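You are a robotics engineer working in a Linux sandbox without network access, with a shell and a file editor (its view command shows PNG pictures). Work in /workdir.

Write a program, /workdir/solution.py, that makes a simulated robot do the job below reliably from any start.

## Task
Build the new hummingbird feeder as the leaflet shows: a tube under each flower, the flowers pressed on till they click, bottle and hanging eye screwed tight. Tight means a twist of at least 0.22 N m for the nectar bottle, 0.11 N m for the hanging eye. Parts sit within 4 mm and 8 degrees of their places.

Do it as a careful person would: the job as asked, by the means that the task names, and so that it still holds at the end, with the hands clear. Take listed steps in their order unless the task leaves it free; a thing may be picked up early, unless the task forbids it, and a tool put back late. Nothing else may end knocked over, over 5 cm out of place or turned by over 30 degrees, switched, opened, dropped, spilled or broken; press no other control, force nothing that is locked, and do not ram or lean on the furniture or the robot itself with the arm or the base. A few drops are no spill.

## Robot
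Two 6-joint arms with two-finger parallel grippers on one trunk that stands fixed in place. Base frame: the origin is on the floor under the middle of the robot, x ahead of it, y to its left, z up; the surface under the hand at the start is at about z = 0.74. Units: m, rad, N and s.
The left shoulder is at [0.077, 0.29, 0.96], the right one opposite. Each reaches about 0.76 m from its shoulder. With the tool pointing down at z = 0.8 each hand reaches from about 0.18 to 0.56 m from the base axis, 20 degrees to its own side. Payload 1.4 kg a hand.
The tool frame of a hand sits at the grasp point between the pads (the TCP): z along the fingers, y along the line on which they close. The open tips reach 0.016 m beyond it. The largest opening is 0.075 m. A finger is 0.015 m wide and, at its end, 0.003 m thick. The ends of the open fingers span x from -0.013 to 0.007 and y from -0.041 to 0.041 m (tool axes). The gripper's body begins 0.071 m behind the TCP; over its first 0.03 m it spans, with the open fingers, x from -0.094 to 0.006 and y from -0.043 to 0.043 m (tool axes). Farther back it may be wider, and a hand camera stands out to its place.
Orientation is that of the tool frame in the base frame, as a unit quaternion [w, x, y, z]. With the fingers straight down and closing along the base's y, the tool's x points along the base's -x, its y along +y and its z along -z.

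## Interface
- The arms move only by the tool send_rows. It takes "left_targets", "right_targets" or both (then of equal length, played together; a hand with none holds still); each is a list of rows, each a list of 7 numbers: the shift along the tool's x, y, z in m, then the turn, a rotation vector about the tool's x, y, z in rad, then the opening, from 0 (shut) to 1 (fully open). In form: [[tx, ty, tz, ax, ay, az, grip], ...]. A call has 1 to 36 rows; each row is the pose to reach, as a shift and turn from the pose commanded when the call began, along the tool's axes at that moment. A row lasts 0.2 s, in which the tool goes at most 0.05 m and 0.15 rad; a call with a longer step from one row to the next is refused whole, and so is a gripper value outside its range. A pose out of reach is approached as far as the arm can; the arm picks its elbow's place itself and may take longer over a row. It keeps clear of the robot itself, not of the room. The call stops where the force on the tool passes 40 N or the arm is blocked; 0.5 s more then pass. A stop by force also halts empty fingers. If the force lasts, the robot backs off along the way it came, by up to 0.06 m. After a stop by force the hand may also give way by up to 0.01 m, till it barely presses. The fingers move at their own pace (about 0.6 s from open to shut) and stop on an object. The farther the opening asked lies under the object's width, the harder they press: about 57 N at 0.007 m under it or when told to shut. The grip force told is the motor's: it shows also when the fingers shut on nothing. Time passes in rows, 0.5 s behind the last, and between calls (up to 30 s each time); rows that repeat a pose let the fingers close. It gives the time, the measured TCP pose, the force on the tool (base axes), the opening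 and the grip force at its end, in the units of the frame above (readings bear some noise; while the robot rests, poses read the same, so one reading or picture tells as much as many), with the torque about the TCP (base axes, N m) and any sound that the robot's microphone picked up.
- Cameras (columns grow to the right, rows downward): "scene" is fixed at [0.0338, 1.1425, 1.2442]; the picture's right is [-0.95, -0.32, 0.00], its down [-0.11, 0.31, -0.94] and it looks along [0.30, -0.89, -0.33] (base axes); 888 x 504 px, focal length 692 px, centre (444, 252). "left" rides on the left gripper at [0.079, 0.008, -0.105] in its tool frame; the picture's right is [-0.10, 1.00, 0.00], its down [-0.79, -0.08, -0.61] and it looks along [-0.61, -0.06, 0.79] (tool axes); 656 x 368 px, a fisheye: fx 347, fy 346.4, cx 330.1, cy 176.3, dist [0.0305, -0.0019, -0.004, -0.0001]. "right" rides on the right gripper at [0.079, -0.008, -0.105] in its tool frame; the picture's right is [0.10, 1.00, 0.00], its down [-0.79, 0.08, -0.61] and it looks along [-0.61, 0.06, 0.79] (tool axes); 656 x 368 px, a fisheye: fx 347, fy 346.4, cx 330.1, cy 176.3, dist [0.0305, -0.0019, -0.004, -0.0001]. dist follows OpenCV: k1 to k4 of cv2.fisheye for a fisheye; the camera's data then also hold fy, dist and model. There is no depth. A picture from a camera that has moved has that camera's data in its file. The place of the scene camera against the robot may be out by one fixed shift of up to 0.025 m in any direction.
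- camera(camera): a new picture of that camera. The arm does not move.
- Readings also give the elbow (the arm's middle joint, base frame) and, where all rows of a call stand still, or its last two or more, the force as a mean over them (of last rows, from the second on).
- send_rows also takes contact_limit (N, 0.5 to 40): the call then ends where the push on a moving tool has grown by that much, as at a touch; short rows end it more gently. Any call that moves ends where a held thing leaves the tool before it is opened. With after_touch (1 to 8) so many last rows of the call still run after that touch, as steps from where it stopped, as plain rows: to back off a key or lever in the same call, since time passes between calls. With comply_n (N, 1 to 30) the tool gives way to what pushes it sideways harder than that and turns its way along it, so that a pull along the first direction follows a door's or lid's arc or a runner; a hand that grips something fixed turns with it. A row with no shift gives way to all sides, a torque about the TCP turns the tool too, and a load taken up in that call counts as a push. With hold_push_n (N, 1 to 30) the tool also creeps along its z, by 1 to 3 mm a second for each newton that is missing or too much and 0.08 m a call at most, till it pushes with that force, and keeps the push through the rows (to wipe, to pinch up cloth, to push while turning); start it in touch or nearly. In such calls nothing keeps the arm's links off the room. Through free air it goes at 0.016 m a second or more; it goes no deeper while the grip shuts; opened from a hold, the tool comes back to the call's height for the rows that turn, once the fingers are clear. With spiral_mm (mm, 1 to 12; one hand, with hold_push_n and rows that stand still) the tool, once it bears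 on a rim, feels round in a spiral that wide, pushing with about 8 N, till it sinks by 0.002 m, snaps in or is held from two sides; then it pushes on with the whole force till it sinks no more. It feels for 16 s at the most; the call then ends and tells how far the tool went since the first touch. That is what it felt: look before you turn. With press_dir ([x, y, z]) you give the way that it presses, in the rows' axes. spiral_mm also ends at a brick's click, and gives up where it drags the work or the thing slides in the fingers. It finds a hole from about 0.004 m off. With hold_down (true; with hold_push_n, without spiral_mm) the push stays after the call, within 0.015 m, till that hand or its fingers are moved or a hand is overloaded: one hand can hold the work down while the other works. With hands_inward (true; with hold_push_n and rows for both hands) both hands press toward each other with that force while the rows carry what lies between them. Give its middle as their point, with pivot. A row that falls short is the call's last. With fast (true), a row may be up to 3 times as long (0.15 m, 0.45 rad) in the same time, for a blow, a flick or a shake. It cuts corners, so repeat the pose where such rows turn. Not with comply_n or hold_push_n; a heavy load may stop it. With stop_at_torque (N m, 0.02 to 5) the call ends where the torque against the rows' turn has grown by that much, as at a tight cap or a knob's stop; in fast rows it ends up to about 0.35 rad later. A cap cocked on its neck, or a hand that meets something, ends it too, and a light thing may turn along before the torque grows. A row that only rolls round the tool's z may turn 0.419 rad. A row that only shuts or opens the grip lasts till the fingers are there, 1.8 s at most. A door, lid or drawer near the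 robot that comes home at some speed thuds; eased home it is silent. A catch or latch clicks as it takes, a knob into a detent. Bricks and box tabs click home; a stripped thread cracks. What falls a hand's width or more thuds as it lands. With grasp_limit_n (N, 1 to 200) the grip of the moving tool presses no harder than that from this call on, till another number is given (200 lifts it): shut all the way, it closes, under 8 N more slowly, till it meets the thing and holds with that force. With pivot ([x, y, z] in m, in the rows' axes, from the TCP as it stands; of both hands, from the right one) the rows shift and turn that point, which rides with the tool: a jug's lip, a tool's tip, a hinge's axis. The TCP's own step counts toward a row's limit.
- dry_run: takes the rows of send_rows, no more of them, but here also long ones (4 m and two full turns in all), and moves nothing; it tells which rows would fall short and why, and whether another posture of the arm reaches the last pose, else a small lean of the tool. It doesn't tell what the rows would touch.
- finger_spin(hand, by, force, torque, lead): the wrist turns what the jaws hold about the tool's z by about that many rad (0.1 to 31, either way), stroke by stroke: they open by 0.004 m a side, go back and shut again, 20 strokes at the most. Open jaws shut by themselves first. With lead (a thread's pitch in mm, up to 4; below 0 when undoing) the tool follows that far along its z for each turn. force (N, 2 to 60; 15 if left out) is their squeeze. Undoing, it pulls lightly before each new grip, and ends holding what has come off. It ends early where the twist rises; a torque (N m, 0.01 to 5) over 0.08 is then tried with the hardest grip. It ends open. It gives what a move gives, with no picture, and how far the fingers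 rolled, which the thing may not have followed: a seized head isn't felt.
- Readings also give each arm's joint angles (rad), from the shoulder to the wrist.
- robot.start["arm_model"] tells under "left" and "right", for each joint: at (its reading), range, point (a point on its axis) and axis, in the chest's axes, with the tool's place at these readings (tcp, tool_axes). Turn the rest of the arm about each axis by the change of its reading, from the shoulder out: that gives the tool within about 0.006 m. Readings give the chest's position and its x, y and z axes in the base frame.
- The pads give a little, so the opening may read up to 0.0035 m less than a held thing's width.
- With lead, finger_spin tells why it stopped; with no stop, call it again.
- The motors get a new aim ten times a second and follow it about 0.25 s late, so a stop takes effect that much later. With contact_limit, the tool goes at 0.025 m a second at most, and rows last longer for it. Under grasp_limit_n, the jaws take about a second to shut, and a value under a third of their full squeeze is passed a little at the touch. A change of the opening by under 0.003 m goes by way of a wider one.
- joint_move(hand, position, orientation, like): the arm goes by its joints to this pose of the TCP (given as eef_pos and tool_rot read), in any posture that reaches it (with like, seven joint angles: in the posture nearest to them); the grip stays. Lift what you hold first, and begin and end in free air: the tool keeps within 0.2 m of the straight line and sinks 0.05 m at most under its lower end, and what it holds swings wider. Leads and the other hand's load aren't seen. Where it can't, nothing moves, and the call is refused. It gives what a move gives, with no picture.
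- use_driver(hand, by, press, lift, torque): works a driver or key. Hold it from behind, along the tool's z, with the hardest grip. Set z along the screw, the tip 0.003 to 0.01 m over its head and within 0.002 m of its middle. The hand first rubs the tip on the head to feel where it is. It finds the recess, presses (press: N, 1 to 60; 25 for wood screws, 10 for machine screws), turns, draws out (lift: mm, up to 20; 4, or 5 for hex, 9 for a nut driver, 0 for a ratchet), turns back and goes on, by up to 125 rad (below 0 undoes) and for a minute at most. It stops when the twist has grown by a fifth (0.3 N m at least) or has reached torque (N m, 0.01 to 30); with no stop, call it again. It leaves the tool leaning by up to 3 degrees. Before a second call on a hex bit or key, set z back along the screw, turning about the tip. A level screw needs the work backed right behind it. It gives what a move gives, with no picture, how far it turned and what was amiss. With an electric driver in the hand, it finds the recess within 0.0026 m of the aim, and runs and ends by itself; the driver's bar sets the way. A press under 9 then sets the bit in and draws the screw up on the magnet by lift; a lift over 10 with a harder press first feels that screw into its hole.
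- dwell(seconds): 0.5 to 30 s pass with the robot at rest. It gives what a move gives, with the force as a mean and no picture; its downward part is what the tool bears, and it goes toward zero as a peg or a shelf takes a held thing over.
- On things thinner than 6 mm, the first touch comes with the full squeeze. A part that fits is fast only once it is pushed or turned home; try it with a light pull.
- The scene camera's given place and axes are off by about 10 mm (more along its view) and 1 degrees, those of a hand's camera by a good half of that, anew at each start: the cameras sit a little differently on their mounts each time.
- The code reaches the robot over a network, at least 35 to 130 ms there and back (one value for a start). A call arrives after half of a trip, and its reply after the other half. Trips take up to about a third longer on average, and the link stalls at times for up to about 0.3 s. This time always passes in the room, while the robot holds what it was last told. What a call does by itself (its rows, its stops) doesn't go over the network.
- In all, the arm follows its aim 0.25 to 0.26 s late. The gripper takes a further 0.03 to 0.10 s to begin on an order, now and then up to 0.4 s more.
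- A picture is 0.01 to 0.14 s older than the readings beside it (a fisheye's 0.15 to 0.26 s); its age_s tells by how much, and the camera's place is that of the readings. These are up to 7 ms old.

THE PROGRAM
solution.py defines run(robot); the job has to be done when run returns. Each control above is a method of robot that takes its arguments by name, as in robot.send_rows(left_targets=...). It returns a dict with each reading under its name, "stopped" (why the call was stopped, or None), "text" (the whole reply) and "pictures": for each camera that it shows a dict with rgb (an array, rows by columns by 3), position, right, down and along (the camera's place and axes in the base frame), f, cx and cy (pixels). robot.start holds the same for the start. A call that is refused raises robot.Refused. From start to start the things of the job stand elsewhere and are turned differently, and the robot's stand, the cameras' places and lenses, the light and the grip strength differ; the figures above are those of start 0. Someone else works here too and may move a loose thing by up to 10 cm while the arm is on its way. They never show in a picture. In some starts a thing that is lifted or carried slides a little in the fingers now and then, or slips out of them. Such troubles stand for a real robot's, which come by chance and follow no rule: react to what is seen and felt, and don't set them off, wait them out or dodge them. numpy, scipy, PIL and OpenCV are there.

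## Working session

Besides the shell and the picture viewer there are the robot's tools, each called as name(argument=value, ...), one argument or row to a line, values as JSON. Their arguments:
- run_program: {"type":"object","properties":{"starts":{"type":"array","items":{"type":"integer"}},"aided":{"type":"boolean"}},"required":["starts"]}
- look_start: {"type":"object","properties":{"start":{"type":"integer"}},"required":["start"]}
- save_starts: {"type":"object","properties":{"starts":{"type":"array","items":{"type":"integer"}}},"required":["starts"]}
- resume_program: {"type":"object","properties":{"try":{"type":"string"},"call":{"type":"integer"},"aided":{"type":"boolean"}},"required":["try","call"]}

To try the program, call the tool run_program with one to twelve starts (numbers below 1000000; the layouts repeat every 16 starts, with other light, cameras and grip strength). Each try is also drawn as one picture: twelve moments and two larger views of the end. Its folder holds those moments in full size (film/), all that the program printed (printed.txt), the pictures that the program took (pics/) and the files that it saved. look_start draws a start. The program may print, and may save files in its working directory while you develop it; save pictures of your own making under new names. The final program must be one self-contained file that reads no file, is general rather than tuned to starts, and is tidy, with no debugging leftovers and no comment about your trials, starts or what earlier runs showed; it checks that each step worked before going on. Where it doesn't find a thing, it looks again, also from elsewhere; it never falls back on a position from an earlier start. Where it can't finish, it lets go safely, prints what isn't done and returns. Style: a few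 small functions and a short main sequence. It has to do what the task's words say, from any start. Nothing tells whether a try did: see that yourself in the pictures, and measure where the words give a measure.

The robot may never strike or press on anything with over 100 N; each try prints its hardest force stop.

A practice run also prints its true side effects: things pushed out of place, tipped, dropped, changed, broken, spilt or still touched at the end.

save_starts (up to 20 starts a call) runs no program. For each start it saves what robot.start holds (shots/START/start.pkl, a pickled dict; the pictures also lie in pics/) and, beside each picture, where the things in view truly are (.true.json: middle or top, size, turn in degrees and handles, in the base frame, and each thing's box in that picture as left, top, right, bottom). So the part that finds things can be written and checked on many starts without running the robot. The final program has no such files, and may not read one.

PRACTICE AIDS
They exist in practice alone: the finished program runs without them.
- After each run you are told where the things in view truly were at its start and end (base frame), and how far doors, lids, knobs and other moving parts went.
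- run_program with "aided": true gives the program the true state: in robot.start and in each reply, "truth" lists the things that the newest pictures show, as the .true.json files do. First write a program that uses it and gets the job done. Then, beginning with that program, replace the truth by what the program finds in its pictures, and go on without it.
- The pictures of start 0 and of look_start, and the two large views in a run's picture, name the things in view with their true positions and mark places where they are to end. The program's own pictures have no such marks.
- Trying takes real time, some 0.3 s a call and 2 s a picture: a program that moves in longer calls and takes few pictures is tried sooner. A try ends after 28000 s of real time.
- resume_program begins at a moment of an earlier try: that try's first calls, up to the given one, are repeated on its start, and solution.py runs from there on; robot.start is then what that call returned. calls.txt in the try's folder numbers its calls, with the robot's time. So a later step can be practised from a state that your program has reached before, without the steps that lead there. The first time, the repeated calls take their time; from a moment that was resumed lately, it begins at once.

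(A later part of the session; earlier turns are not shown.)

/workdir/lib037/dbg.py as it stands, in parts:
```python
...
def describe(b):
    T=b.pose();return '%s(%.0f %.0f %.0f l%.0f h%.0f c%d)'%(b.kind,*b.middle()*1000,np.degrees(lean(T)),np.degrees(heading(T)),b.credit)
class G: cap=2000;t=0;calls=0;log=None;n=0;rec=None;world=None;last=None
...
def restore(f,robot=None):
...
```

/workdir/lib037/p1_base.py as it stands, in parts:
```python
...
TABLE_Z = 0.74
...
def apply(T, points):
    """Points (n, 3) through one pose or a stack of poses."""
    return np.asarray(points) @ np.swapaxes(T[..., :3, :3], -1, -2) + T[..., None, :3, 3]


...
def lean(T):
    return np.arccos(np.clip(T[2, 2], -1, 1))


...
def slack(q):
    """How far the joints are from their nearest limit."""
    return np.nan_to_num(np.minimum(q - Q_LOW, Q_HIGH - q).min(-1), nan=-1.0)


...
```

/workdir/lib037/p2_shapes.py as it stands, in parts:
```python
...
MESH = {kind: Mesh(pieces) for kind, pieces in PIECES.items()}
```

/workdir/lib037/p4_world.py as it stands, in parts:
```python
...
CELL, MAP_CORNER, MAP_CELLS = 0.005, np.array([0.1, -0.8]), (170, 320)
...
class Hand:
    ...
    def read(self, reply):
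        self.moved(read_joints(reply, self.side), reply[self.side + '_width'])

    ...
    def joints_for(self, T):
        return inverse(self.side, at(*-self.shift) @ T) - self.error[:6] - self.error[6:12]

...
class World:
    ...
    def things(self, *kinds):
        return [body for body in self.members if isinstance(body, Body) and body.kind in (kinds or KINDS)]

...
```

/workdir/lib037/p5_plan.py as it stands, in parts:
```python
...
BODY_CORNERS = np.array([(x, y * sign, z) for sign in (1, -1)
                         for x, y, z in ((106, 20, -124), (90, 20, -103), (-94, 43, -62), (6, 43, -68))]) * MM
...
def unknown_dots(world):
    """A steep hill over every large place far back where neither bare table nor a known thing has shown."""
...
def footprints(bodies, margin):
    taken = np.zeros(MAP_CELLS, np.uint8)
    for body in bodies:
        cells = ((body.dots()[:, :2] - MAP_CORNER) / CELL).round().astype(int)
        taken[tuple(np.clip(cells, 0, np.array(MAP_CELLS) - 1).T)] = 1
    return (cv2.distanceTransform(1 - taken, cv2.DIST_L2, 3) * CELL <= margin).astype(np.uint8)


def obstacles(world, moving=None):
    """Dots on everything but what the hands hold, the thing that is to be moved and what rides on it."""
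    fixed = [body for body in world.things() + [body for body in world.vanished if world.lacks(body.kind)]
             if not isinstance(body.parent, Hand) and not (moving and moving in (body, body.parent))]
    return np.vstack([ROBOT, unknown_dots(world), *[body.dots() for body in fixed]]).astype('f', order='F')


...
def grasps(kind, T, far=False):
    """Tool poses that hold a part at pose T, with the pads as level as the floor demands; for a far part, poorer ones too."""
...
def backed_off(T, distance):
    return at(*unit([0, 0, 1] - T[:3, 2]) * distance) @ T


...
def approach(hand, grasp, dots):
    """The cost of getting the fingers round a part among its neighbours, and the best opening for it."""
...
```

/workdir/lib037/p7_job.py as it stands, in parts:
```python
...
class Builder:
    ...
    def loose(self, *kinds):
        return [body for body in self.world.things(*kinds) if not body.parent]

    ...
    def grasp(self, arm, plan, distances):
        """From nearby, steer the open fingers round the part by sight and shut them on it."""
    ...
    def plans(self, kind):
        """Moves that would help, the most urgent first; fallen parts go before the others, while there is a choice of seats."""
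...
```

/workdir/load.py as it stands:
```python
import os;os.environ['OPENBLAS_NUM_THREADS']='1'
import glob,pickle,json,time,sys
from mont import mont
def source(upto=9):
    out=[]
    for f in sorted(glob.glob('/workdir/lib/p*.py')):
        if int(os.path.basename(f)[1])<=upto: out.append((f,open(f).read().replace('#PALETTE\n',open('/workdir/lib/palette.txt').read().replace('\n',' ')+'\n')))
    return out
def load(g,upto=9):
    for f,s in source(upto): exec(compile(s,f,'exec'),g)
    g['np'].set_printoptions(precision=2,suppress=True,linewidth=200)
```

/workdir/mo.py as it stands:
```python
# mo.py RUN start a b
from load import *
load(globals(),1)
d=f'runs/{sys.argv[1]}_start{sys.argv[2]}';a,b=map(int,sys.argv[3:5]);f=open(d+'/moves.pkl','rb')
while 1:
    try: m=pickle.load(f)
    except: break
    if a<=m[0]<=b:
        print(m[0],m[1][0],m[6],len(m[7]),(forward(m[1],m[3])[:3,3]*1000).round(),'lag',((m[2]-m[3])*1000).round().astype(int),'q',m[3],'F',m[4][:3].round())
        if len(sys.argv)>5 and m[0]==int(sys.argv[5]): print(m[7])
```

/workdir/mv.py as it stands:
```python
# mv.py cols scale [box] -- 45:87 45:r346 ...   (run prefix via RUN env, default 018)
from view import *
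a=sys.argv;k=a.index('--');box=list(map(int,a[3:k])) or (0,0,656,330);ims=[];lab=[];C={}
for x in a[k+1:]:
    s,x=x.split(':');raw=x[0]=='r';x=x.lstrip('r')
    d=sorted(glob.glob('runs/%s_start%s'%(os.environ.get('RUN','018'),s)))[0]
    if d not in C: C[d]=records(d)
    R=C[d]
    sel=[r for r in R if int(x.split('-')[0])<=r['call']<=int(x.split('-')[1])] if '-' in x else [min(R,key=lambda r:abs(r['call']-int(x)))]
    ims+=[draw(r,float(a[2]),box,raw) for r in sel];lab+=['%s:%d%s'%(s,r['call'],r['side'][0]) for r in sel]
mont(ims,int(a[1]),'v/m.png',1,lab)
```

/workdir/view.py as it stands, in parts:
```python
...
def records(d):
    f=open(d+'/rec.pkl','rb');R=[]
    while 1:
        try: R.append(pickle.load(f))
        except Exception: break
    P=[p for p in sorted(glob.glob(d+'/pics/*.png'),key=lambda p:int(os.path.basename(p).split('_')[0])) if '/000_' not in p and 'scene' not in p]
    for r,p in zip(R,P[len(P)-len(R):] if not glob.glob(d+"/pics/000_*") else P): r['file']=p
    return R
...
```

```bash
cd /workdir && cat > q1.py <<'E'
from load import *
load(globals());exec(open('lib/dbg.py').read());G.log=sys.stdout
np.set_printoptions(precision=3,suppress=True,linewidth=150)
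b=restore('037_start116/state*flower*');w=b.world
f=b.loose('flower')[0];print(describe(f),f.T[:3,3]);h=w.hands['right'];print(h.error*1000)
O=list(grasps('flower',f.T,True));P=np.array([g.T for g in O]);Q=h.joints_for(P)
for k in np.argsort(-np.nan_to_num(Q[:,2]))[:14]:
    g=O[k];print('%.1f short %.0f cost %.1f'%(np.degrees(g.tilt),g.short*1000,g.cost),Q[k],slack(Q[k]),approach(h,g,obstacles(w,f)),apply(g.T, BODY_CORNERS)[:, 2].min() - TABLE_Z, g.T[2,3])
for s in '035_start84','035_start100':
    b=restore(s+'/state*survey*');print(b.world.hands['right'].error*1000)
b=restore('037_start93/state*flower*');w=b.world
print([describe(x)+str(x.sightings) for x in b.loose('flower')])
E
python q1.py; RUN=037 python mv.py 3 0.8 -- 93:300-326
```

```text
flower(758 -451 749 l1 h84 c2) [ 0.758 -0.452  0.74 ]
[ -8.557  -1.127   6.922   5.391  -9.52  -58.263  -6.839   3.986  -0.312  -0.697  -1.748  -6.004   0.097  -1.419  -0.488]
-49.0 short 0 cost 0.0 [-0.233  1.37   0.95  -0.043 -0.092  3.104] -1.0453349707555666 (inf, None) -0.008260053407321721 0.7623593287866391
-49.0 short 0 cost 0.5 [-0.144  1.387  0.91  -0.008  0.209 -2.91 ] -0.8506598332791508 (inf, None) -0.008145946057842246 0.7623594822435564
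-42.0 short 0 cost 0.0 [-0.23   1.403  0.771  0.225 -0.077  3.095] -1.035833460885848 (inf, None) 0.005515865188505775 0.7626919584027593
56.5 short 12 cost 2.9 [-0.226  1.367  0.761  0.018 -0.099 -0.019] 0.6921846702833414 (inf, None) 0.002595652213761901 0.7627110445746325
56.5 short 12 cost 2.3 [-0.226  1.373  0.758  0.014 -0.099 -0.019] 0.6861100561649711 (inf, None) 9.565221376195421e-05 0.7602110445746325
-42.0 short 0 cost 0.5 [-0.149  1.426  0.718  0.266  0.184 -2.891] -0.8316596698364922 (inf, None) 0.005630225176759263 0.7626921179598243
56.5 short 12 cost 3.4 [-0.155  1.388  0.715  0.054  0.22   0.198] 0.6713779688264006 (inf, None) 0.0026486603625351934 0.762711158633822
56.5 short 9 cost 1.9 [-0.225  1.389  0.715  0.042 -0.098 -0.018] 0.6700236878470229 (inf, None) 0.002595652213761901 0.7627110445746325
56.5 short 12 cost 2.8 [-0.155  1.394  0.712  0.05   0.22   0.198] 0.665264845780436 (inf, None) 0.00014866036253524673 0.760211158633822
56.5 short 9 cost 1.3 [-0.225  1.395  0.712  0.038 -0.098 -0.018] 0.6638844749329986 (inf, None) 9.565221376195421e-05 0.7602110445746325
-49.0 short 0 cost 0.5 [-0.317  1.483  0.691  0.172 -0.383  2.823] -0.7638423243891324 (inf, None) -0.008339600363673094 0.7623591865196673
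54.5 short 12 cost 2.9 [-0.225  1.4    0.665  0.115 -0.095 -0.022] 0.630195795953199 (inf, None) 0.008439006997592369 0.7628919580418974
56.5 short 9 cost 2.4 [-0.156  1.412  0.665  0.079  0.219  0.198] 0.6299296928123866 (inf, None) 0.0026486603625351934 0.762711158633822
56.5 short 6 cost 1.2 [-0.225  1.413  0.664  0.068 -0.098 -0.018] 0.6286502218896729 (inf, None) 0.002595652213761901 0.7627110445746325
[ -8.574   0.415  -7.964  15.268 -11.592 -60.563  -1.775   1.012   1.374   1.169   5.004  -1.483   0.352  -0.369   0.989]
[ -2.339 -14.11    4.145  18.636 -13.543 -44.376  -1.771   1.963  -0.1    -4.63    2.192  -1.753  -0.911   0.344   1.639]
['flower(248 -21 749 l0 h96 c2)17', 'flower(245 -23 753 l86 h60 c2)15']
```

View /workdir/v/m.png

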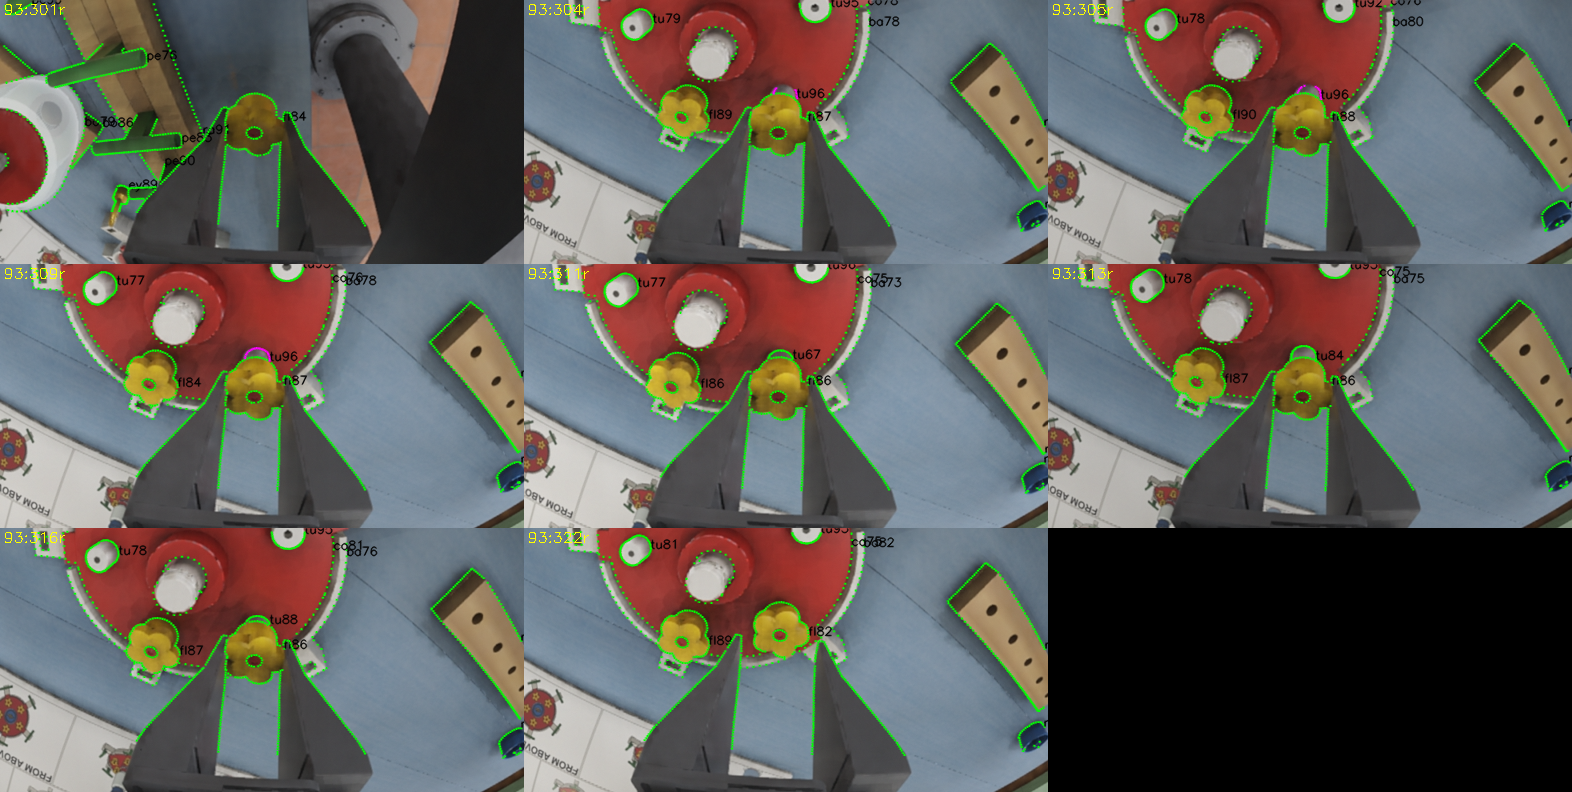

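```bash
cd /workdir && cat > q1.py <<'E'
from load import *
load(globals());exec(open('lib/dbg.py').read());G.log=sys.stdout
np.set_printoptions(precision=3,suppress=True,linewidth=150)
ims=[]
for s in '037_start116/state*flower*','035_start84/state*flower*','037_start116/state*survey*','037_start99/state*survey*':
    b=restore(s);w=b.world
    im=np.dstack([w.bare*150]*3).astype(np.uint8);im[footprints(w.things(),0)>0]=(0,255,0)
    U=unknown_dots(w);c=((U[:,:2]-MAP_CORNER)/CELL).round().astype(int);im[c[:,0],c[:,1]]=(0,0,255)
    ims.append(cv2.resize(im[::-1,::-1],None,fx=2,fy=2,interpolation=0))
cv2.imwrite('v/m.png',np.vstack([np.hstack(ims[:2]),np.hstack(ims[2:])]))
b=restore('037_start93/state*flower*');w=b.world
p=next(filter(None,b.plans('flower')));h=w.hands[p.side];print(p.grasp.T,h.joints_for(p.grasp.T),h.joints_for(backed_off(p.grasp.T,.045)),h.joints_for(backed_off(p.grasp.T,.02)))
E
python q1.py
```

```text
[[ 0.565  0.49  -0.664  0.254]
 [ 0.224 -0.865 -0.448 -0.017]
 [-0.794  0.104 -0.599  0.759]
 [ 0.     0.     0.     1.   ]] [-0.759  0.769  1.833  0.708  0.93   1.978] [-0.705  0.696  1.767  0.911  0.914  2.061] [-0.735  0.734  1.808  0.798  0.923  2.016]
```

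View /workdir/v/m.png

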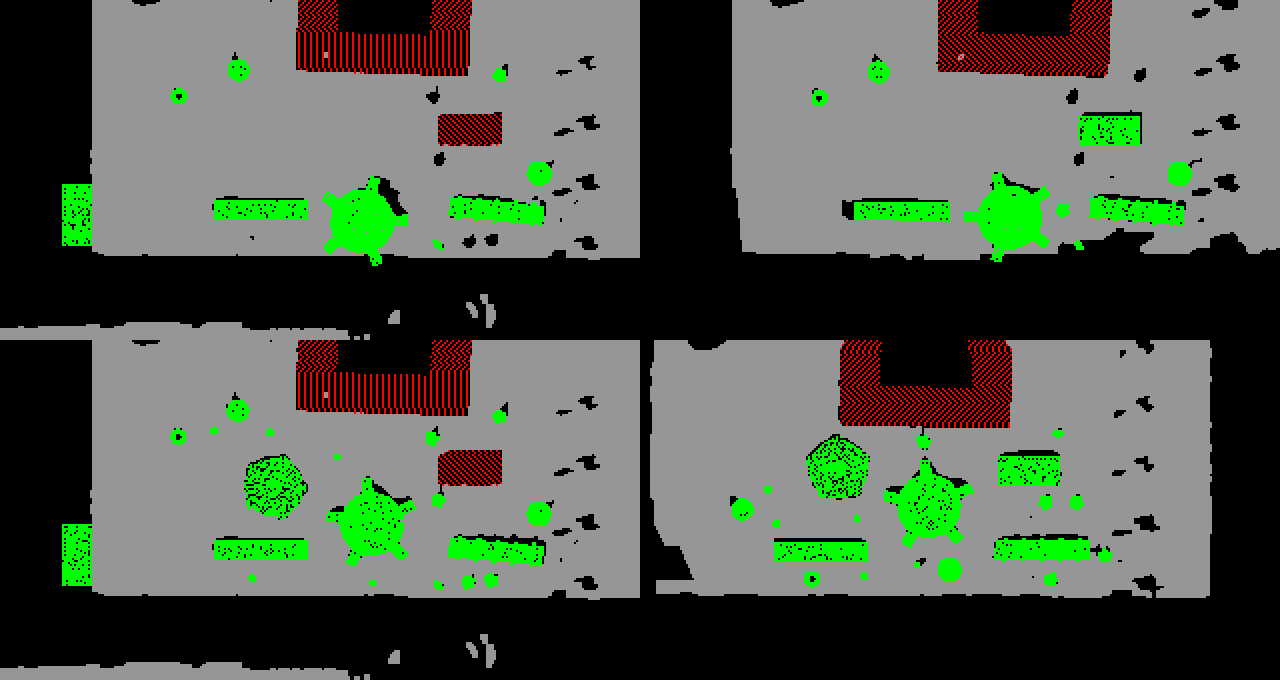

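```bash
cd /workdir && awk '$1>=160 && $1<=290' runs/037_start107/log.txt | grep -v "down" | cut -c1-120 | head -40; echo; awk '$1>=270 && $1<=380' runs/037_start99/log.txt | cut -c1-130| grep -v down | head -40
```

```text
161 t254   held w 12.7 [-4.8 0.2 36.1] q0.62
161 t254 FIT [375.5 -135.4] right tilt -7 r356 q3 1.68 q5 0.0 q6 -0.9
174 t272   aimed [0.5 0.0 24.7] 2.6 16.7 q0.64
176 t274   touched [1.0 0.3 19.9] [-0.3 -0.9]
183 t283   aimed [-0.1 0.5 24.0] -2.3 2.1 q0.68
185 t286   touched [-0.5 -0.0 19.9] [0.1 0.5]
195 t302   aimed [0.5 -0.4 24.8] -0.2 5.0 q0.65
197 t304   touched [0.5 0.9 20.0] [-0.8 -0.4]
201 t307   aimed [0.9 0.4 20.9] 1.0 1.3 q0.74
203 t310   touched [0.6 -0.8 20.1] [0.7 -0.7]
208 t316   aimed [0.1 -0.5 21.8] 1.2 14.4 q0.71
210 t319   touched [0.7 2.4 19.8] [-2.3 -0.5]
219 t331   aimed [0.4 -0.1 22.8] 0.2 4.2 q0.65
221 t334   touched [0.3 -2.2 20.3] [2.0 -0.5]
225 t338   aimed [0.4 -0.7 23.9] -1.0 7.1 q0.72
227 t341   touched [-1.0 -0.6 20.2] [0.7 0.9]
232 t348   aimed [0.6 0.5 23.4] 3.2 9.4 q0.76
234 t350   touched [1.2 0.6 20.1] [-0.7 -1.2]
241 t360   aimed [-0.4 -0.7 21.8] 0.2 12.5 q0.70
243 t362   touched [0.7 4.3 19.2] [-4.0 -0.3]
251 t374   aimed [0.2 -0.0 23.0] -0.9 15.5 q0.67
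253 t376   touched [-0.1 -4.8 20.6] [4.5 -0.4]
254 t378 MISHAP the tube did not go in
268 t407 FIT [375.2 -136.2] right tilt -22 r356 q3 1.48 q5 -0.3 q6 0.8
278 t421   aimed [0.7 -0.2 23.5] 3.3 10.2 q0.64
280 t423   touched [-1.1 -0.4 20.3] [0.6 -0.9]
289 t438   aimed [0.5 -0.8 23.4] 5.1 18.3 q0.56

279 t415   aimed [0.8 0.3 11.0] -0.2 4.3 q0.79
281 t419   reply send_rows  {'heard': 'snap'}
285 t423   after [-0.2 -1.0 -1.8] 5.7 q0.86 True
285 t423 PICK flower(541 -292 749 l0 h44 c2) right tilt 35 w30 o49 cost 2.5 
297 t440   width 28.4
299 t442   held w 28.4 [8.3 0.3 22.6] q0.86
299 t442 FIT [552.9 30.5] right tilt 32 r588 q3 0.63 q5 -0.0 q6 -0.1
308 t457 MISHAP the basin does not show where it was
319 t480 FIT [552.4 30.8] right tilt 32 r589 q3 0.62 q5 -0.0 q6 -0.1
325 t492 MISHAP something holds the hand up
327 t496 SET [500.0 -140.0] lean 0 right tilt 32 r464 q3 1.67 q5 0.3 q6 0.4
336 t508   lies flower(499 -140 749 l0 h-24 c2)
336 t508 PICK flower(409 -363 749 l0 h73 c2) right tilt 14 w30 o49 cost 2.1 TO TABLE
346 t524   width 28.1
348 t527   held w 28.1 [2.5 -0.0 23.3] q0.82
348 t527 SET [495.0 -70.0] lean 0 right tilt 13 r490 q3 0.89 q5 -0.1 q6 -0.6
357 t543   lies flower(498 -72 749 l0 h-174 c2)
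357 t543 PICK flower(498 -72 749 l0 h-174 c2) left tilt 28 w30 o49 cost 0.8 
370 t565   width 28.5
372 t567   held w 28.5 [7.1 -0.0 20.7] q0.89
372 t567 FIT [543.3 125.5] left tilt 26 r511 q3 1.33 q5 0.1 q6 0.1
```

```bash
cd /workdir && RUN=037 python mv.py 6 1.6 250,30,410,190 -- 107:174 107:176 107:185 107:203 107:210 107:221 107:227 107:234 107:243 107:253 107:278 107:280 107:289 107:292 99:302 99:308 99:322 99:325; python mo.py 037 99 298 327 | cut -c1-200
```

```text
298 r follow 7 [ 535. -294.  773.] lag [ 0 -3 -8  1  0 -1] q [-0.1   0.9   1.37  0.7  -0.54 -1.08] F [ 1.  0. -0.]
300 r follow 22 [562.  17. 829.] lag [  2  43 -32  21   1  -1] q [ 0.56  1.21  0.57  0.87 -0.03 -0.09] F [0. 1. 0.]
304 r follow 5 [560.  19. 795.] lag [  2 -36  27 -25  -2  -2] q [ 0.56  1.35  0.42  0.93 -0.04 -0.09] F [ 7.  5. -1.]
305 r follow 5 [561.  20. 797.] lag [  1 -37  32 -22  -2  -3] q [ 0.57  1.34  0.42  0.93 -0.03 -0.09] F [ 0. -1. -2.]
306 r follow 5 [566.  23. 811.] lag [  1 -38  81 -44  -2  -1] q [ 0.56  1.34  0.37  0.95 -0.04 -0.09] F [2. 3. 1.]
309 r grip 2 [563.  21. 803.] lag [  1 -43  64 -41  -2   0] q [ 0.56  1.35  0.38  0.95 -0.04 -0.09] F [ 4.  2. -1.]
310 r follow 12 [545.   8. 839.] lag [  2  -9 -14   7   1   1] q [ 0.56  1.1   0.73  0.85 -0.04 -0.09] F [-6. -3. -2.]
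311 r follow 23 [ 270. -467.  972.] lag [ 4  7 -7 -3  1  4] q [-0.49  0.07  1.8   1.35  0.02 -1.38] F [-2.  2. -2.]
314 l follow 22 [456. 118. 941.] lag [ 0 -9  8 -5  1  4] q [-0.42  0.87  0.73  1.49  0.01 -0.03] F [-2.  0. -1.]
317 l follow 22 [272. 473. 968.] lag [ 5  3 -6  3  2  2] q [0.53 0.05 1.82 1.3  0.01 1.4 ] F [ 0.  0. -0.]
320 r follow 28 [568.  20. 829.] lag [  1  -9  46 -10  -2  -4] q [ 0.56  1.25  0.49  0.9  -0.03 -0.09] F [2. 1. 0.]
324 r follow 5 [573.  29. 831.] lag [ 1 25  8 -3 -2 -1] q [ 0.57  1.24  0.52  0.84 -0.03 -0.08] F [ 0. -0.  2.]
326 r grip 2 [570.  27. 825.] lag [  0  -5 -23  -1  -1   0] q [ 0.57  1.23  0.55  0.83 -0.03 -0.08] F [-2. -2. -0.]
327 r follow 12 [549.  13. 856.] lag [  1 -12 -22   0   0   1] q [ 0.57  1.05  0.78  0.8  -0.03 -0.09] F [-2. -2. -1.]Traceback (most recent call last):
  File "/workdir/mv.py", line 3, in <module>
    a=sys.argv;k=a.index('--');box=list(map(int,a[3:k])) or (0,0,656,330);ims=[];lab=[];C={}
                                   ~~~~^^^^^^^^^^^^^^^^^
ValueError: invalid literal for int() with base 10: '250,30,410,190'
```

View /workdir/v/m.png

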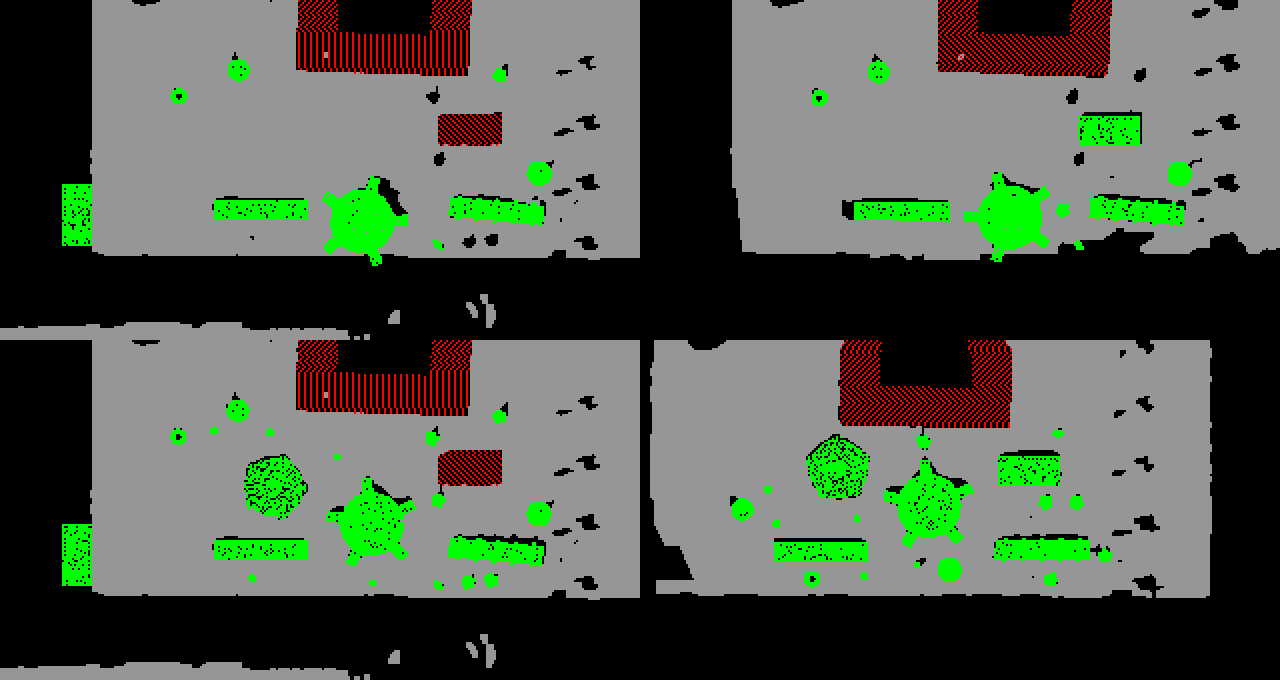

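```bash
cd /workdir && RUN=037 python mv.py 6 2 270 50 400 180 -- 107:161 107:174 107:176 107:185 107:203 107:210 107:221 107:227 107:234 107:243 107:253 107:278 107:280 107:289 107:292 107:297 107:300 107:303; awk '$1>=289 && $1<=350' runs/037_start107/log.txt | cut -c1-120
```

```text
289 t438   aimed [0.5 -0.8 23.4] 5.1 18.3 q0.56
290 t440   down 14.0 [0.6 -1.2 19.7]
291 t440   touched [0.9 -0.9 20.2] [-1.2 -0.2]
300 t454   aimed [0.6 -0.3 23.3] 4.5 30.0 q0.56
301 t457   down 14.0 [-1.1 -1.0 13.8]
302 t459   down 0 [-1.3 -1.5 2.7]
306 t463   after [-0.8 -0.1 -0.4] 3.6 q0.95 True
306 t463 PICK tube(224 -294 756 l0 h2 c2) right tilt -7 w14 o46 cost 1.3 
318 t481   width 12.7
320 t483   held w 12.7 [-5.7 0.2 36.2] q0.64
320 t483 FIT [445.5 -72.0] right tilt -8 r447 q3 1.19 q5 -0.2 q6 1.2
334 t506   aimed [0.7 -0.1 22.6] 1.3 7.7 q0.75
335 t508   down 14.0 [-0.4 -0.8 13.1]
336 t510   down 0 [-0.1 -0.7 2.0]
340 t514   after [-0.5 -0.4 -0.0] 3.1 q0.94 True
340 t514 PICK tube(191 -78 756 l0 h-2 c2) right tilt -21 w14 o46 cost 0.8 
349 t525   width 13.0
```

View /workdir/v/m.png

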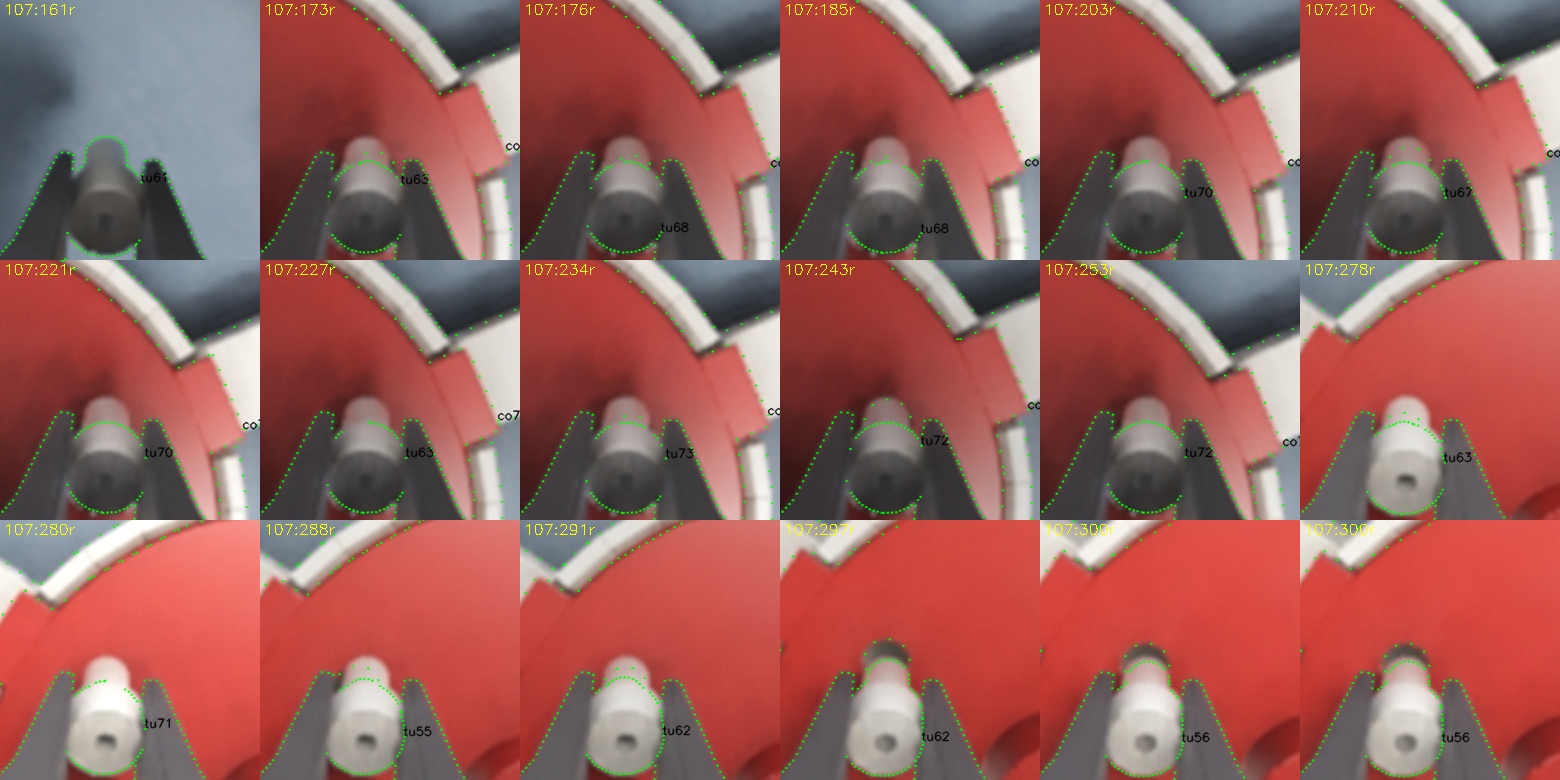

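```bash
cd /workdir && cat > q1.py <<'E'
from view import *
load(globals())
np.set_printoptions(precision=1,suppress=True,linewidth=150)
R=records('runs/037_start107')
for r in R:
    if 150<=r['call']<=305:
        t=min([(norm((T-r['hand'])[:3,3]),T,q) for (k,T,s,i),q in zip(r['B'],r['Q']) if k=='tube'],key=lambda x:x[0])
        T=inv(r['hand'])@t[1];print(r['call'],T[:3,3]*1000,'%.1f'%np.degrees(np.arctan2(T[0,2],-T[2,2])),'q%.2f'%t[2],end=' | ')
E
python q1.py; cat lib/p3_camera.py; grep -n "'tube'" lib/p2_shapes.py; grep -n "REFIT" runs/037*/log.txt;  RUN=037 python mv.py 6 2 270 50 400 180 -- 107:155-173
```

```text
152 [-4.1  1.1 82.8] 6.5 q0.73 | 154 [-6.6  0.3 55.6] 6.9 q0.80 | 156 [-7.2  0.1 35.7] 7.4 q0.83 | 161 [-4.8  0.2 36.1] 7.2 q0.62 | 164 [-5.1  0.3 36.1] 7.7 q0.59 | 166 [-5.6  0.4 36.2] 8.7 q0.63 | 167 [-9.8  1.3 36.4] 17.0 q0.62 | 170 [-11.    1.4  35.6] 20.2 q0.67 | 173 [-11.    1.3  35.2] 20.8 q0.64 | 176 [-10.9   1.2  34.8] 21.2 q0.68 | 178 [-10.6   1.1  34.2] 21.4 q0.72 | 181 [-10.6   1.1  34.1] 21.4 q0.72 | 183 [-10.6   1.1  34.1] 21.4 q0.68 | 185 [-10.5   1.   34. ] 21.4 q0.68 | 187 [-10.5   1.   33.9] 21.4 q0.67 | 189 [-10.5   1.   33.9] 21.5 q0.74 | 192 [-10.4   1.   33.9] 21.4 q0.65 | 197 [-10.5   1.   33.8] 21.5 q0.75 | 199 [-10.4   0.9  33.8] 21.5 q0.67 | 201 [-10.4   0.9  33.8] 21.5 q0.74 | 203 [-10.4   0.8  33.7] 21.6 q0.70 | 205 [-10.4   0.8  33.8] 21.5 q0.64 | 208 [-10.4   0.8  33.7] 21.7 q0.71 | 210 [-10.5   0.8  33.7] 21.8 q0.68 | 212 [-10.5   0.8  33.7] 21.7 q0.71 | 216 [-10.4   0.7  33.7] 21.7 q0.69 | 219 [-10.4   0.7  33.7] 21.7 q0.65 | 221 [-10.4   0.7  33.6] 21.8 q0.71 | 223 [-10.5   0.7  33.7] 21.8 q0.71 | 225 [-10.5   0.7  33.7] 21.7 q0.72 | 227 [-10.5   0.7  33.7] 21.8 q0.63 | 229 [-10.5   0.8  33.7] 21.8 q0.72 | 232 [-10.5   0.8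  33.7] 21.8 q0.76 | 234 [-10.5   0.7  33.7] 21.8 q0.74 | 236 [-10.5   0.7  33.7] 21.8 q0.71 | 239 [-10.5   0.7  33.7] 21.8 q0.74 | 241 [-10.6   0.7  33.6] 21.9 q0.70 | 243 [-10.6   0.7  33.6] 21.9 q0.73 | 245 [-10.4   0.6  33.4] 21.9 q0.65 | 249 [-10.3   0.6  33.5] 21.9 q0.73 | 251 [-10.3   0.6  33.5] 21.8 q0.67 | 253 [-10.3   0.5  33.5] 21.8 q0.73 | 264 [-64.4  -5.6 187.6] -0.0 q0.97 | 272 [-10.4   0.5  33.6] 21.6 q0.56 | 274 [-10.4   0.4  33.6] 21.5 q0.59 | 275 [-10.4   0.3  33.6] 21.4 q0.58 | 278 [-10.3   0.3  33.6] 21.2 q0.64 | 280 [-10.2   0.3  33.6] 21.0 q0.71 | 282 [-10.2   0.2  33.7] 20.7 q0.58 | 285 [-10.1   0.2  33.8] 20.4 q0.57 | 288 [-9.8  0.3 33.9] 19.7 q0.56 | 291 [-9.4  0.3 34. ] 19.0 q0.62 | 293 [-4.6  0.6 35.5] 8.3 q0.72 | 297 [-5.6  0.9 35.9] 9.1 q0.63 | 300 [-6.2  0.9 36.1] 9.7 q0.56 | # ---------------------------------------------------------------- pictures

SIZE, CENTRE, FOCAL = np.array([656, 368]), np.array([330.1, 176.3]), np.array([347.0, 346.4])
FISHEYE = np.poly1d([-0.0001, -0.004, -0.0019, 0.0305, 1])
MOUNT = {side: at(0.0795, 0.008 * sign, -0.1055) @ turn(z=0.098 * sign) @ turn(y=-0.6585) @ turn(z=pi / 2)
         for side, sign in (('left', 1), ('right', -1))}

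# Colours relative to the table's: mean (redness, blueness, brightness) and the lower triangle of the spread.
PALETTE = [
#PALETTE
]
SHADES_LOW, SHADES_STEP, SHADES = np.array([-2.8, -3.6, -2.2]), np.array([0.1, 0.1, 0.12]), (62, 62, 28)
# By how many pixels a whole outline may show shifted (right, down) or swollen.
EDGE_BIAS = np.array([0.2, 0.2, 0.8])
Contour = namedtuple('Contour', 'points normals inside outside')
Match = namedtuple('Match', 'twist weight pull quality strict_quality')


def project(points):
    r = np.maximum(np.hypot(points[..., 0], points[..., 1]), 1e-9)
    angle = np.minimum(np.arctan2(r, points[..., 2]), 1.6)
    return points[..., :2] * (angle * FISHEYE(angle ** 2) / r)[..., None] * FOCAL + CENTRE


def pixel_rays(pixels):
    m = (pixels - CENTRE) / FOCAL
    angle = r = norm(m, axis=-1, keepdims=True)
    for _ in range(4):
        angle = r / FISHEYE(angle ** 2)
    return np.concatenate([unit(m) * np.sin(angle), np.cos(angle)], -1)


def sample(image, pixels):
    return cv2.remap(image, pixels.astype('f'), None, cv2.INTER_LINEAR, borderMode=cv2.BORDER_REPLICATE)


def fall(strips):
    """How much each strip's values drop across each of its places but the three at either end."""
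    return np.lib.stride_tricks.sliding_window_view(strips, 7, 1) @ [0.25, 0.4, 0.35, 0, -0.35, -0.4, -0.25]


def in_frame(pixels, border=4):
    return ((pixels > border) & (pixels < SIZE - 1 - border)).all(-1)


def colour_densities():
    """How likely each shade is under each colour."""
    shades = np.indices(SHADES).reshape(3, -1).T * SHADES_STEP + SHADES_LOW
    density = np.zeros((HIDDEN + 1, len(shades)), 'f')
    for colour, mean, triangle in PALETTE:
        spread = np.zeros((3, 3))
        spread[np.tril_indices(3)] = triangle
        distance = (((shades - mean) @ inv(spread).T) ** 2).sum(1)
        density[colour] += (1 + distance / 12) ** -7.5 / spread.diagonal().prod()
    return density


DENSITY = colour_densities()


def relative_shades(light):
    """Redness, blueness and brightness of each pixel against the table around it."""
    small = cv2.resize(light, None, fx=1 / 8, fy=1 / 8, interpolation=cv2.INTER_NEAREST)
    red, green, blue = small.transpose(2, 0, 1)
    table = (blue - red > 0.085) & (blue - red < 0.6) & (blue > green + 0.02) & (green > np.percentile(green, 75) - 0.4)
    weighted = np.dstack([small, np.ones_like(red)]) * (table[..., None] + np.float32(1e-4))
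    around = cv2.GaussianBlur(weighted, (0, 0), 8) + 0.3 * weighted.mean((0, 1))
    red, green, blue = cv2.split(light - cv2.resize(around[..., :3] / around[..., 3:], tuple(SIZE)))
    return np.arcsinh((red - green) / 0.15), np.arcsinh((blue - green) / 0.15), np.maximum(np.maximum(red, green), blue)


class Picture:
    """A hand camera's picture, with the means to find outlines of known colours in it."""

    def __init__(self, rgb):
        self.rgb = np.asarray(rgb, 'f')
        self.light = np.log(cv2.GaussianBlur(self.rgb, (0, 0), 0.6) + 8)
        cells = [((plane - low) / step + 0.5).astype(int)
                 for plane, low, step in zip(relative_shades(self.light), SHADES_LOW, SHADES_STEP)]
        self.shade = np.ravel_multi_index(cells, SHADES, mode='clip')

    def belief(self, pixels, colour, rival):
        """How surely the pixels have the colour rather than the rival's or the table's."""
        x, y = np.moveaxis(np.clip(pixels + 0.5, 0, SIZE - 1).astype(int), -1, 0)
        shade = self.shade[y, x]
        own = DENSITY[colour, shade]
        return own / (own + DENSITY[rival, shade] + 0.3 * DENSITY[TABLE, shade] + 0.03)

    def mask(self, colours, odds):
        """Where one of the colours is that many times as likely as any other."""
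        own, other = DENSITY[list(colours)].max(0), np.delete(DENSITY, colours, 0).max(0)
        return ((own > odds * other) & (own > DENSITY[TABLE] * (TABLE not in colours) + 0.03))[self.shade].astype(np.uint8)

    def likeness(self, mesh, T):
        """How well the colours agree where each of the poses T would show the mesh."""
        dots, quads = apply(T, mesh.dots[:200]), mesh.dot_quads[:200]
        front = (mesh.normals[quads] @ T[:, :3, :3].transpose(0, 2, 1) * dots).sum(2) < 0
        colours = mesh.colours[quads]
        weight = front / np.sqrt(np.bincount(colours)[colours])
        return (self.belief(project(dots), colours, WHITE * (colours != WHITE)) * weight).sum(1) / weight.sum(1)

    def edge_offsets(self, pixels, contour, reach):
        """How far along its normal the true edge lies from each pixel, how sharp it is, and whether its colours are right."""
        normals, steps = contour.normals[:, None], np.arange(-reach - 3, reach + 4)
        where = pixels[:, None] + normals * steps[:, None]
        drop = fall(self.belief(where, contour.inside[:, None], contour.outside[:, None]))
        best = (drop + 0.4 * np.tanh(4 * norm(fall(sample(self.light, where)), axis=2)) - 0.03 * abs(steps[3:-3])).argmax(1)
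        offsets, fine = steps[3 + best].astype(float), np.arange(-2.5, 2.6, 0.5)
        for _ in range(2):
            strip = sample(self.rgb, pixels[:, None] + normals * (offsets[:, None] + fine)[..., None])
            change = strip[:, -3:].mean(1) - strip[:, :3].mean(1)
            slope = np.maximum((np.diff(strip, axis=1) * change[:, None]).sum(2), 0) ** 2 + 1e-9
            offsets += slope @ (fine[1:] - 0.25) / slope.sum(1)
        contrast = (norm(change, axis=1) + 1.5 * change.std(1)) / norm(strip.mean(1), axis=1)
        return offsets, np.clip(contrast * 10 - 0.6, 0, 1), drop.max(1) > 0.35

    def seek(self, pixels, flow, contour, root):
        """The twist, among many drawn from the expected spread, that lays the contour best on its colours."""
        some = slice(None, None, len(pixels) // 60 + 1)
        pixels, flow, (_, normals, inside, outside) = pixels[some], flow[some] @ root, (a[some] for a in contour)
        spread = np.sqrt((flow ** 2).sum((1, 2)).mean())
        draws = np.random.default_rng(0).normal(size=(int(np.clip(8 * spread ** 2, 60, 900)), 6))
        best, draws[0] = np.zeros(6), 0
        for tries in (draws * 1.3, draws[:150] * 0.4, draws[:100] * 0.15):
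            tries = tries + best
            moved = pixels + (flow @ tries.T).transpose(2, 0, 1)
            within, beyond = moved - 2 * normals, moved + 2 * normals
            score = self.belief(within, inside, outside) - self.belief(beyond, inside, outside)
            score += 0.4 * np.tanh(4 * norm(sample(self.light, within) - sample(self.light, beyond), axis=2))
            best = tries[(score.mean(1) - 0.004 * (tries ** 2).sum(1)).argmax()]
        return root @ best

    def match(self, contour, T, camera, covariance):
        """Fit the contour of a body at pose T to the picture; twists are about the base's origin."""
        points, view = apply(T, contour.points), inv(camera)
        pixels = project(apply(view, points))
        flow = np.stack([project(apply(view, points + d)) - pixels for d in np.eye(3) * 1e-6], -1) / 1e-6
        flow = np.concatenate([flow, -flow @ skew(points)], -1)
        J = np.c_[(flow * contour.normals[..., None]).sum(1), contour.normals, np.ones(len(points))]
        values, vectors = np.linalg.eigh(covariance)
        twist = self.seek(pixels, flow, contour, vectors * np.sqrt(np.maximum(values, 0)))
        for reach, sigma in ((5, 2.0), (3, 1.0), (2, 0.6)):
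            offsets, sharp, coloured = self.edge_offsets(pixels + flow @ twist, contour, reach)
            weights = sharp * (0.3 + 0.7 * coloured) / (sigma ** 2 + offsets ** 2) / (1.5 + len(points) / 100)
            H, g = J.T @ (J * weights[:, None]), J.T @ (weights * (offsets + J[:, :6] @ twist))
            common = H[:6, 6:] @ inv(H[6:, 6:] + np.diag(EDGE_BIAS ** -2))
            weight, pull = H[:6, :6] - common @ H[6:, :6], g[:6] - common @ g[6:]
            twist = covariance @ np.linalg.solve(np.eye(6) + weight @ covariance, pull)
        hits = sharp * np.exp(-(offsets / 1.5) ** 2)
        return Match(twist, weight, pull, np.mean(hits * (1 + coloured) / 2), np.mean(hits * coloured))


def cast(scene, pixels):
    """Index of the nearest (mesh, pose) under each pixel, its depth and its colour."""
    rays = pixel_rays(pixels)
    hits = np.array([mesh.cast(T, rays) for mesh, T in scene])
    nearest = hits[:, 0].argmin(0)
    depth, colour = hits[nearest, :, np.arange(len(rays))].T
    return np.where(depth < 9, nearest, -1), depth, np.where(depth < 9, colour, TABLE).astype(int)


def contours(wanted, others=()):
    """The visible contour of each wanted (mesh, pose in the camera), in the mesh's frame."""
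    samples = []
    for k, (mesh, T) in enumerate(wanted):
        points, along = mesh.contour(T)
        keep = in_frame(project(apply(T, points)))
        samples.append((np.full(keep.sum(), k), points[keep], apply(T, points[keep]), along[keep] @ T[:3, :3].T))
    owner, points, seen, along = map(np.concatenate, zip(*samples))
    pixels, distance = project(seen), norm(seen, axis=1)
    normals = unit(project(seen + along * 1e-5) - pixels)[:, ::-1] * [1, -1]
    probes = np.vstack([pixels + normals * step for step in (-2, -0.3, 0.3, 2)])
    body, depth, colour = (a.reshape(4, -1) for a in cast([*wanted, *others], probes))
    own = (body[1:3] == owner) & (abs(depth[1:3] - distance) < 0.008) & (colour[1:3] < SHADE)
    flip = own[1] & ~own[0]
    normals[flip], colour[:, flip] = -normals[flip], colour[::-1, flip]
    good = (own.any(0) & (colour[0] == colour[1]) & (colour[2] == colour[3]) & (colour[1] != colour[2])
            & (colour[2] != HIDDEN) & (depth[1:3].min(0) > distance - 0.008))
    return [Contour(*(a[good & (owner == k)] for a in (points, normals, colour[0], colour[3])))
            for k in range(len(wanted))]
71:    'tube': [lathe(WHITE, [(0, 0), (2.8, 0), (4.45, 1.8), (4.45, 20), (7.15, 20.5), (7.15, 31.5), (0, 31.7)], n=20)],
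```

View /workdir/v/m.png

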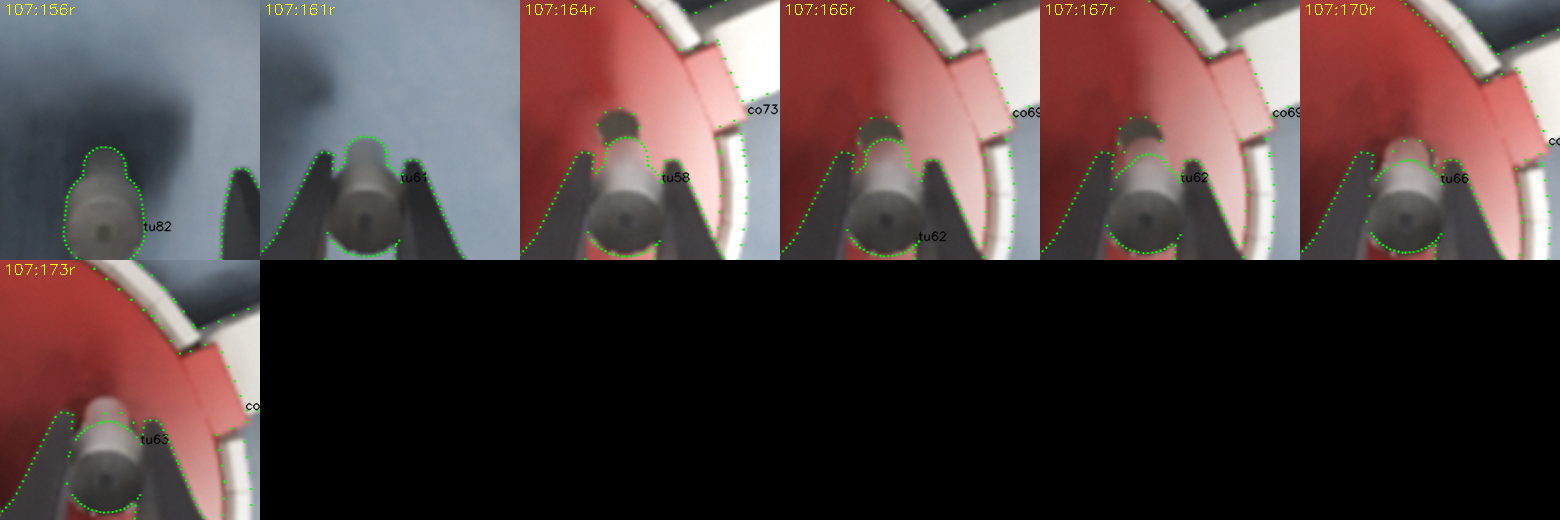

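```bash
cd /workdir && cat > jump.py <<'E'
from view import *
import re
load(globals())
np.set_printoptions(precision=1,suppress=True,linewidth=150)
for d in sorted(glob.glob('runs/'+sys.argv[1])):
    R=records(d);L=open(d+'/log.txt').read().splitlines();spans=[];cur=None
    for l in L:
        if not l[:1].isdigit(): continue
        c=int(l.split()[0])
        if 'PICK' in l: kind=re.search(r'PICK (\w+)',l).group(1);cur=None
        if 'held w' in l: cur=c
        if cur and re.search('after|lies|MISHAP|stroke',l): spans.append((cur,c-1,kind));cur=None
    for a,b,kind in spans:
        last=None
        for r in R:
            if a<=r['call']<=b:
                t=[(norm(apply(T,[MESH[k].middle])[0]-r['hand'][:3,3]),T,q) for (k,T,s,i),q in zip(r['B'],r['Q']) if k==kind]
                if not t: continue
                t=min(t,key=lambda x:x[0]);T=inv(r['hand'])@t[1]
                if last is not None and norm((T-last[0])[:3,3])>.0015: print(d[5:],r['call'],kind,(T-last[0])[:3,3]*1000,'turn %.1f'%np.degrees(lean(inv(T)@last[0])),'q %.2f -> %.2f'%(last[1],t[2]))
                last=T,t[2]
E
python jump.py "03[57]_*"
```

```text
035_start100 154 tube [  7.9   1.1 -18.4] turn 41.6 q 0.54 -> 0.18
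035_start100 265 tube [-4.1 -0.2  1.3] turn 6.6 q 0.87 -> 0.73
035_start100 269 tube [2.3 0.  0.9] turn 4.0 q 0.73 -> 0.80
035_start80 144 tube [-4.6 -0.5  1.8] turn 7.9 q 0.87 -> 0.68
035_start80 146 tube [3.2 0.4 0.1] turn 6.2 q 0.68 -> 0.83
035_start83 589 perch [-5.3 -0.1  2.9] turn 7.0 q 0.82 -> 0.83
035_start83 677 basin [-2.3 -0.2  0.5] turn 2.7 q 0.52 -> 0.60
035_start88 85 tube [-5.2 -0.6  2.6] turn 7.9 q 0.79 -> 0.76
035_start88 96 tube [ 1.7  0.3 -2.4] turn 0.1 q 0.97 -> 0.83
035_start88 102 tube [ 2.5  0.  -0.4] turn 4.8 q 0.76 -> 0.89
035_start88 113 tube [ 0.9  0.1 -1.6] turn 0.6 q 0.82 -> 0.90
035_start88 477 flower [ 1.4  2.3 -0.9] turn 1.0 q 0.91 -> 0.88
035_start89 136 tube [-4.  -0.7  0.7] turn 6.7 q 0.70 -> 0.63
037_start107 96 tube [2.8 0.6 2.3] turn 6.1 q 0.79 -> 0.73
037_start107 167 tube [-4.2  0.9  0.2] turn 8.6 q 0.63 -> 0.62
037_start107 921 eye [ 2.5 -0.  -1.4] turn 4.2 q 0.70 -> 0.69
037_start115 110 tube [-4.2 -0.5  2.3] turn 7.4 q 0.84 -> 0.61
037_start115 115 tube [2.2 0.2 0.9] turn 4.9 q 0.61 -> 0.78
037_start115 535 perch [ 1.5 -0.2 -0.2] turn 2.6 q 0.89 -> 0.87
037_start115 539 perch [-2.6  0.3  1.2] turn 3.7 q 0.87 -> 0.88
037_start115 546 perch [ 1.1 -0.1 -1.2] turn 0.5 q 0.86 -> 0.84
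037_start115 737 basin [-5.4  0.1  1.2] turn 5.4 q 0.73 -> 0.67
037_start116 231 basin [-2.4  0.4  0.2] turn 2.5 q 0.77 -> 0.68
037_start81 238 basin [-4.5 -0.6  1.1] turn 4.8 q 0.76 -> 0.70
037_start85 513 perch [-1.4  0.3  0.6] turn 1.6 q 0.81 -> 0.95
037_start86 474 basin [-2.  -0.   0.1] turn 2.0 q 0.75 -> 0.75
037_start94 48 basin [-5.1  0.3  1.8] turn 5.4 q 0.83 -> 0.87
037_start95 87 basin [-4.9  0.2  2.1] turn 5.6 q 0.78 -> 0.71
037_start95 405 basin [-2.9  0.3  0.3] turn 2.9 q 0.83 -> 0.81
037_start98 231 basin [-4.9 -0.2  1.6] turn 5.2 q 0.74 -> 0.77
037_start99 755 basin [-6.5 -0.4  1.3] turn 6.5 q 0.78 -> 0.68
```

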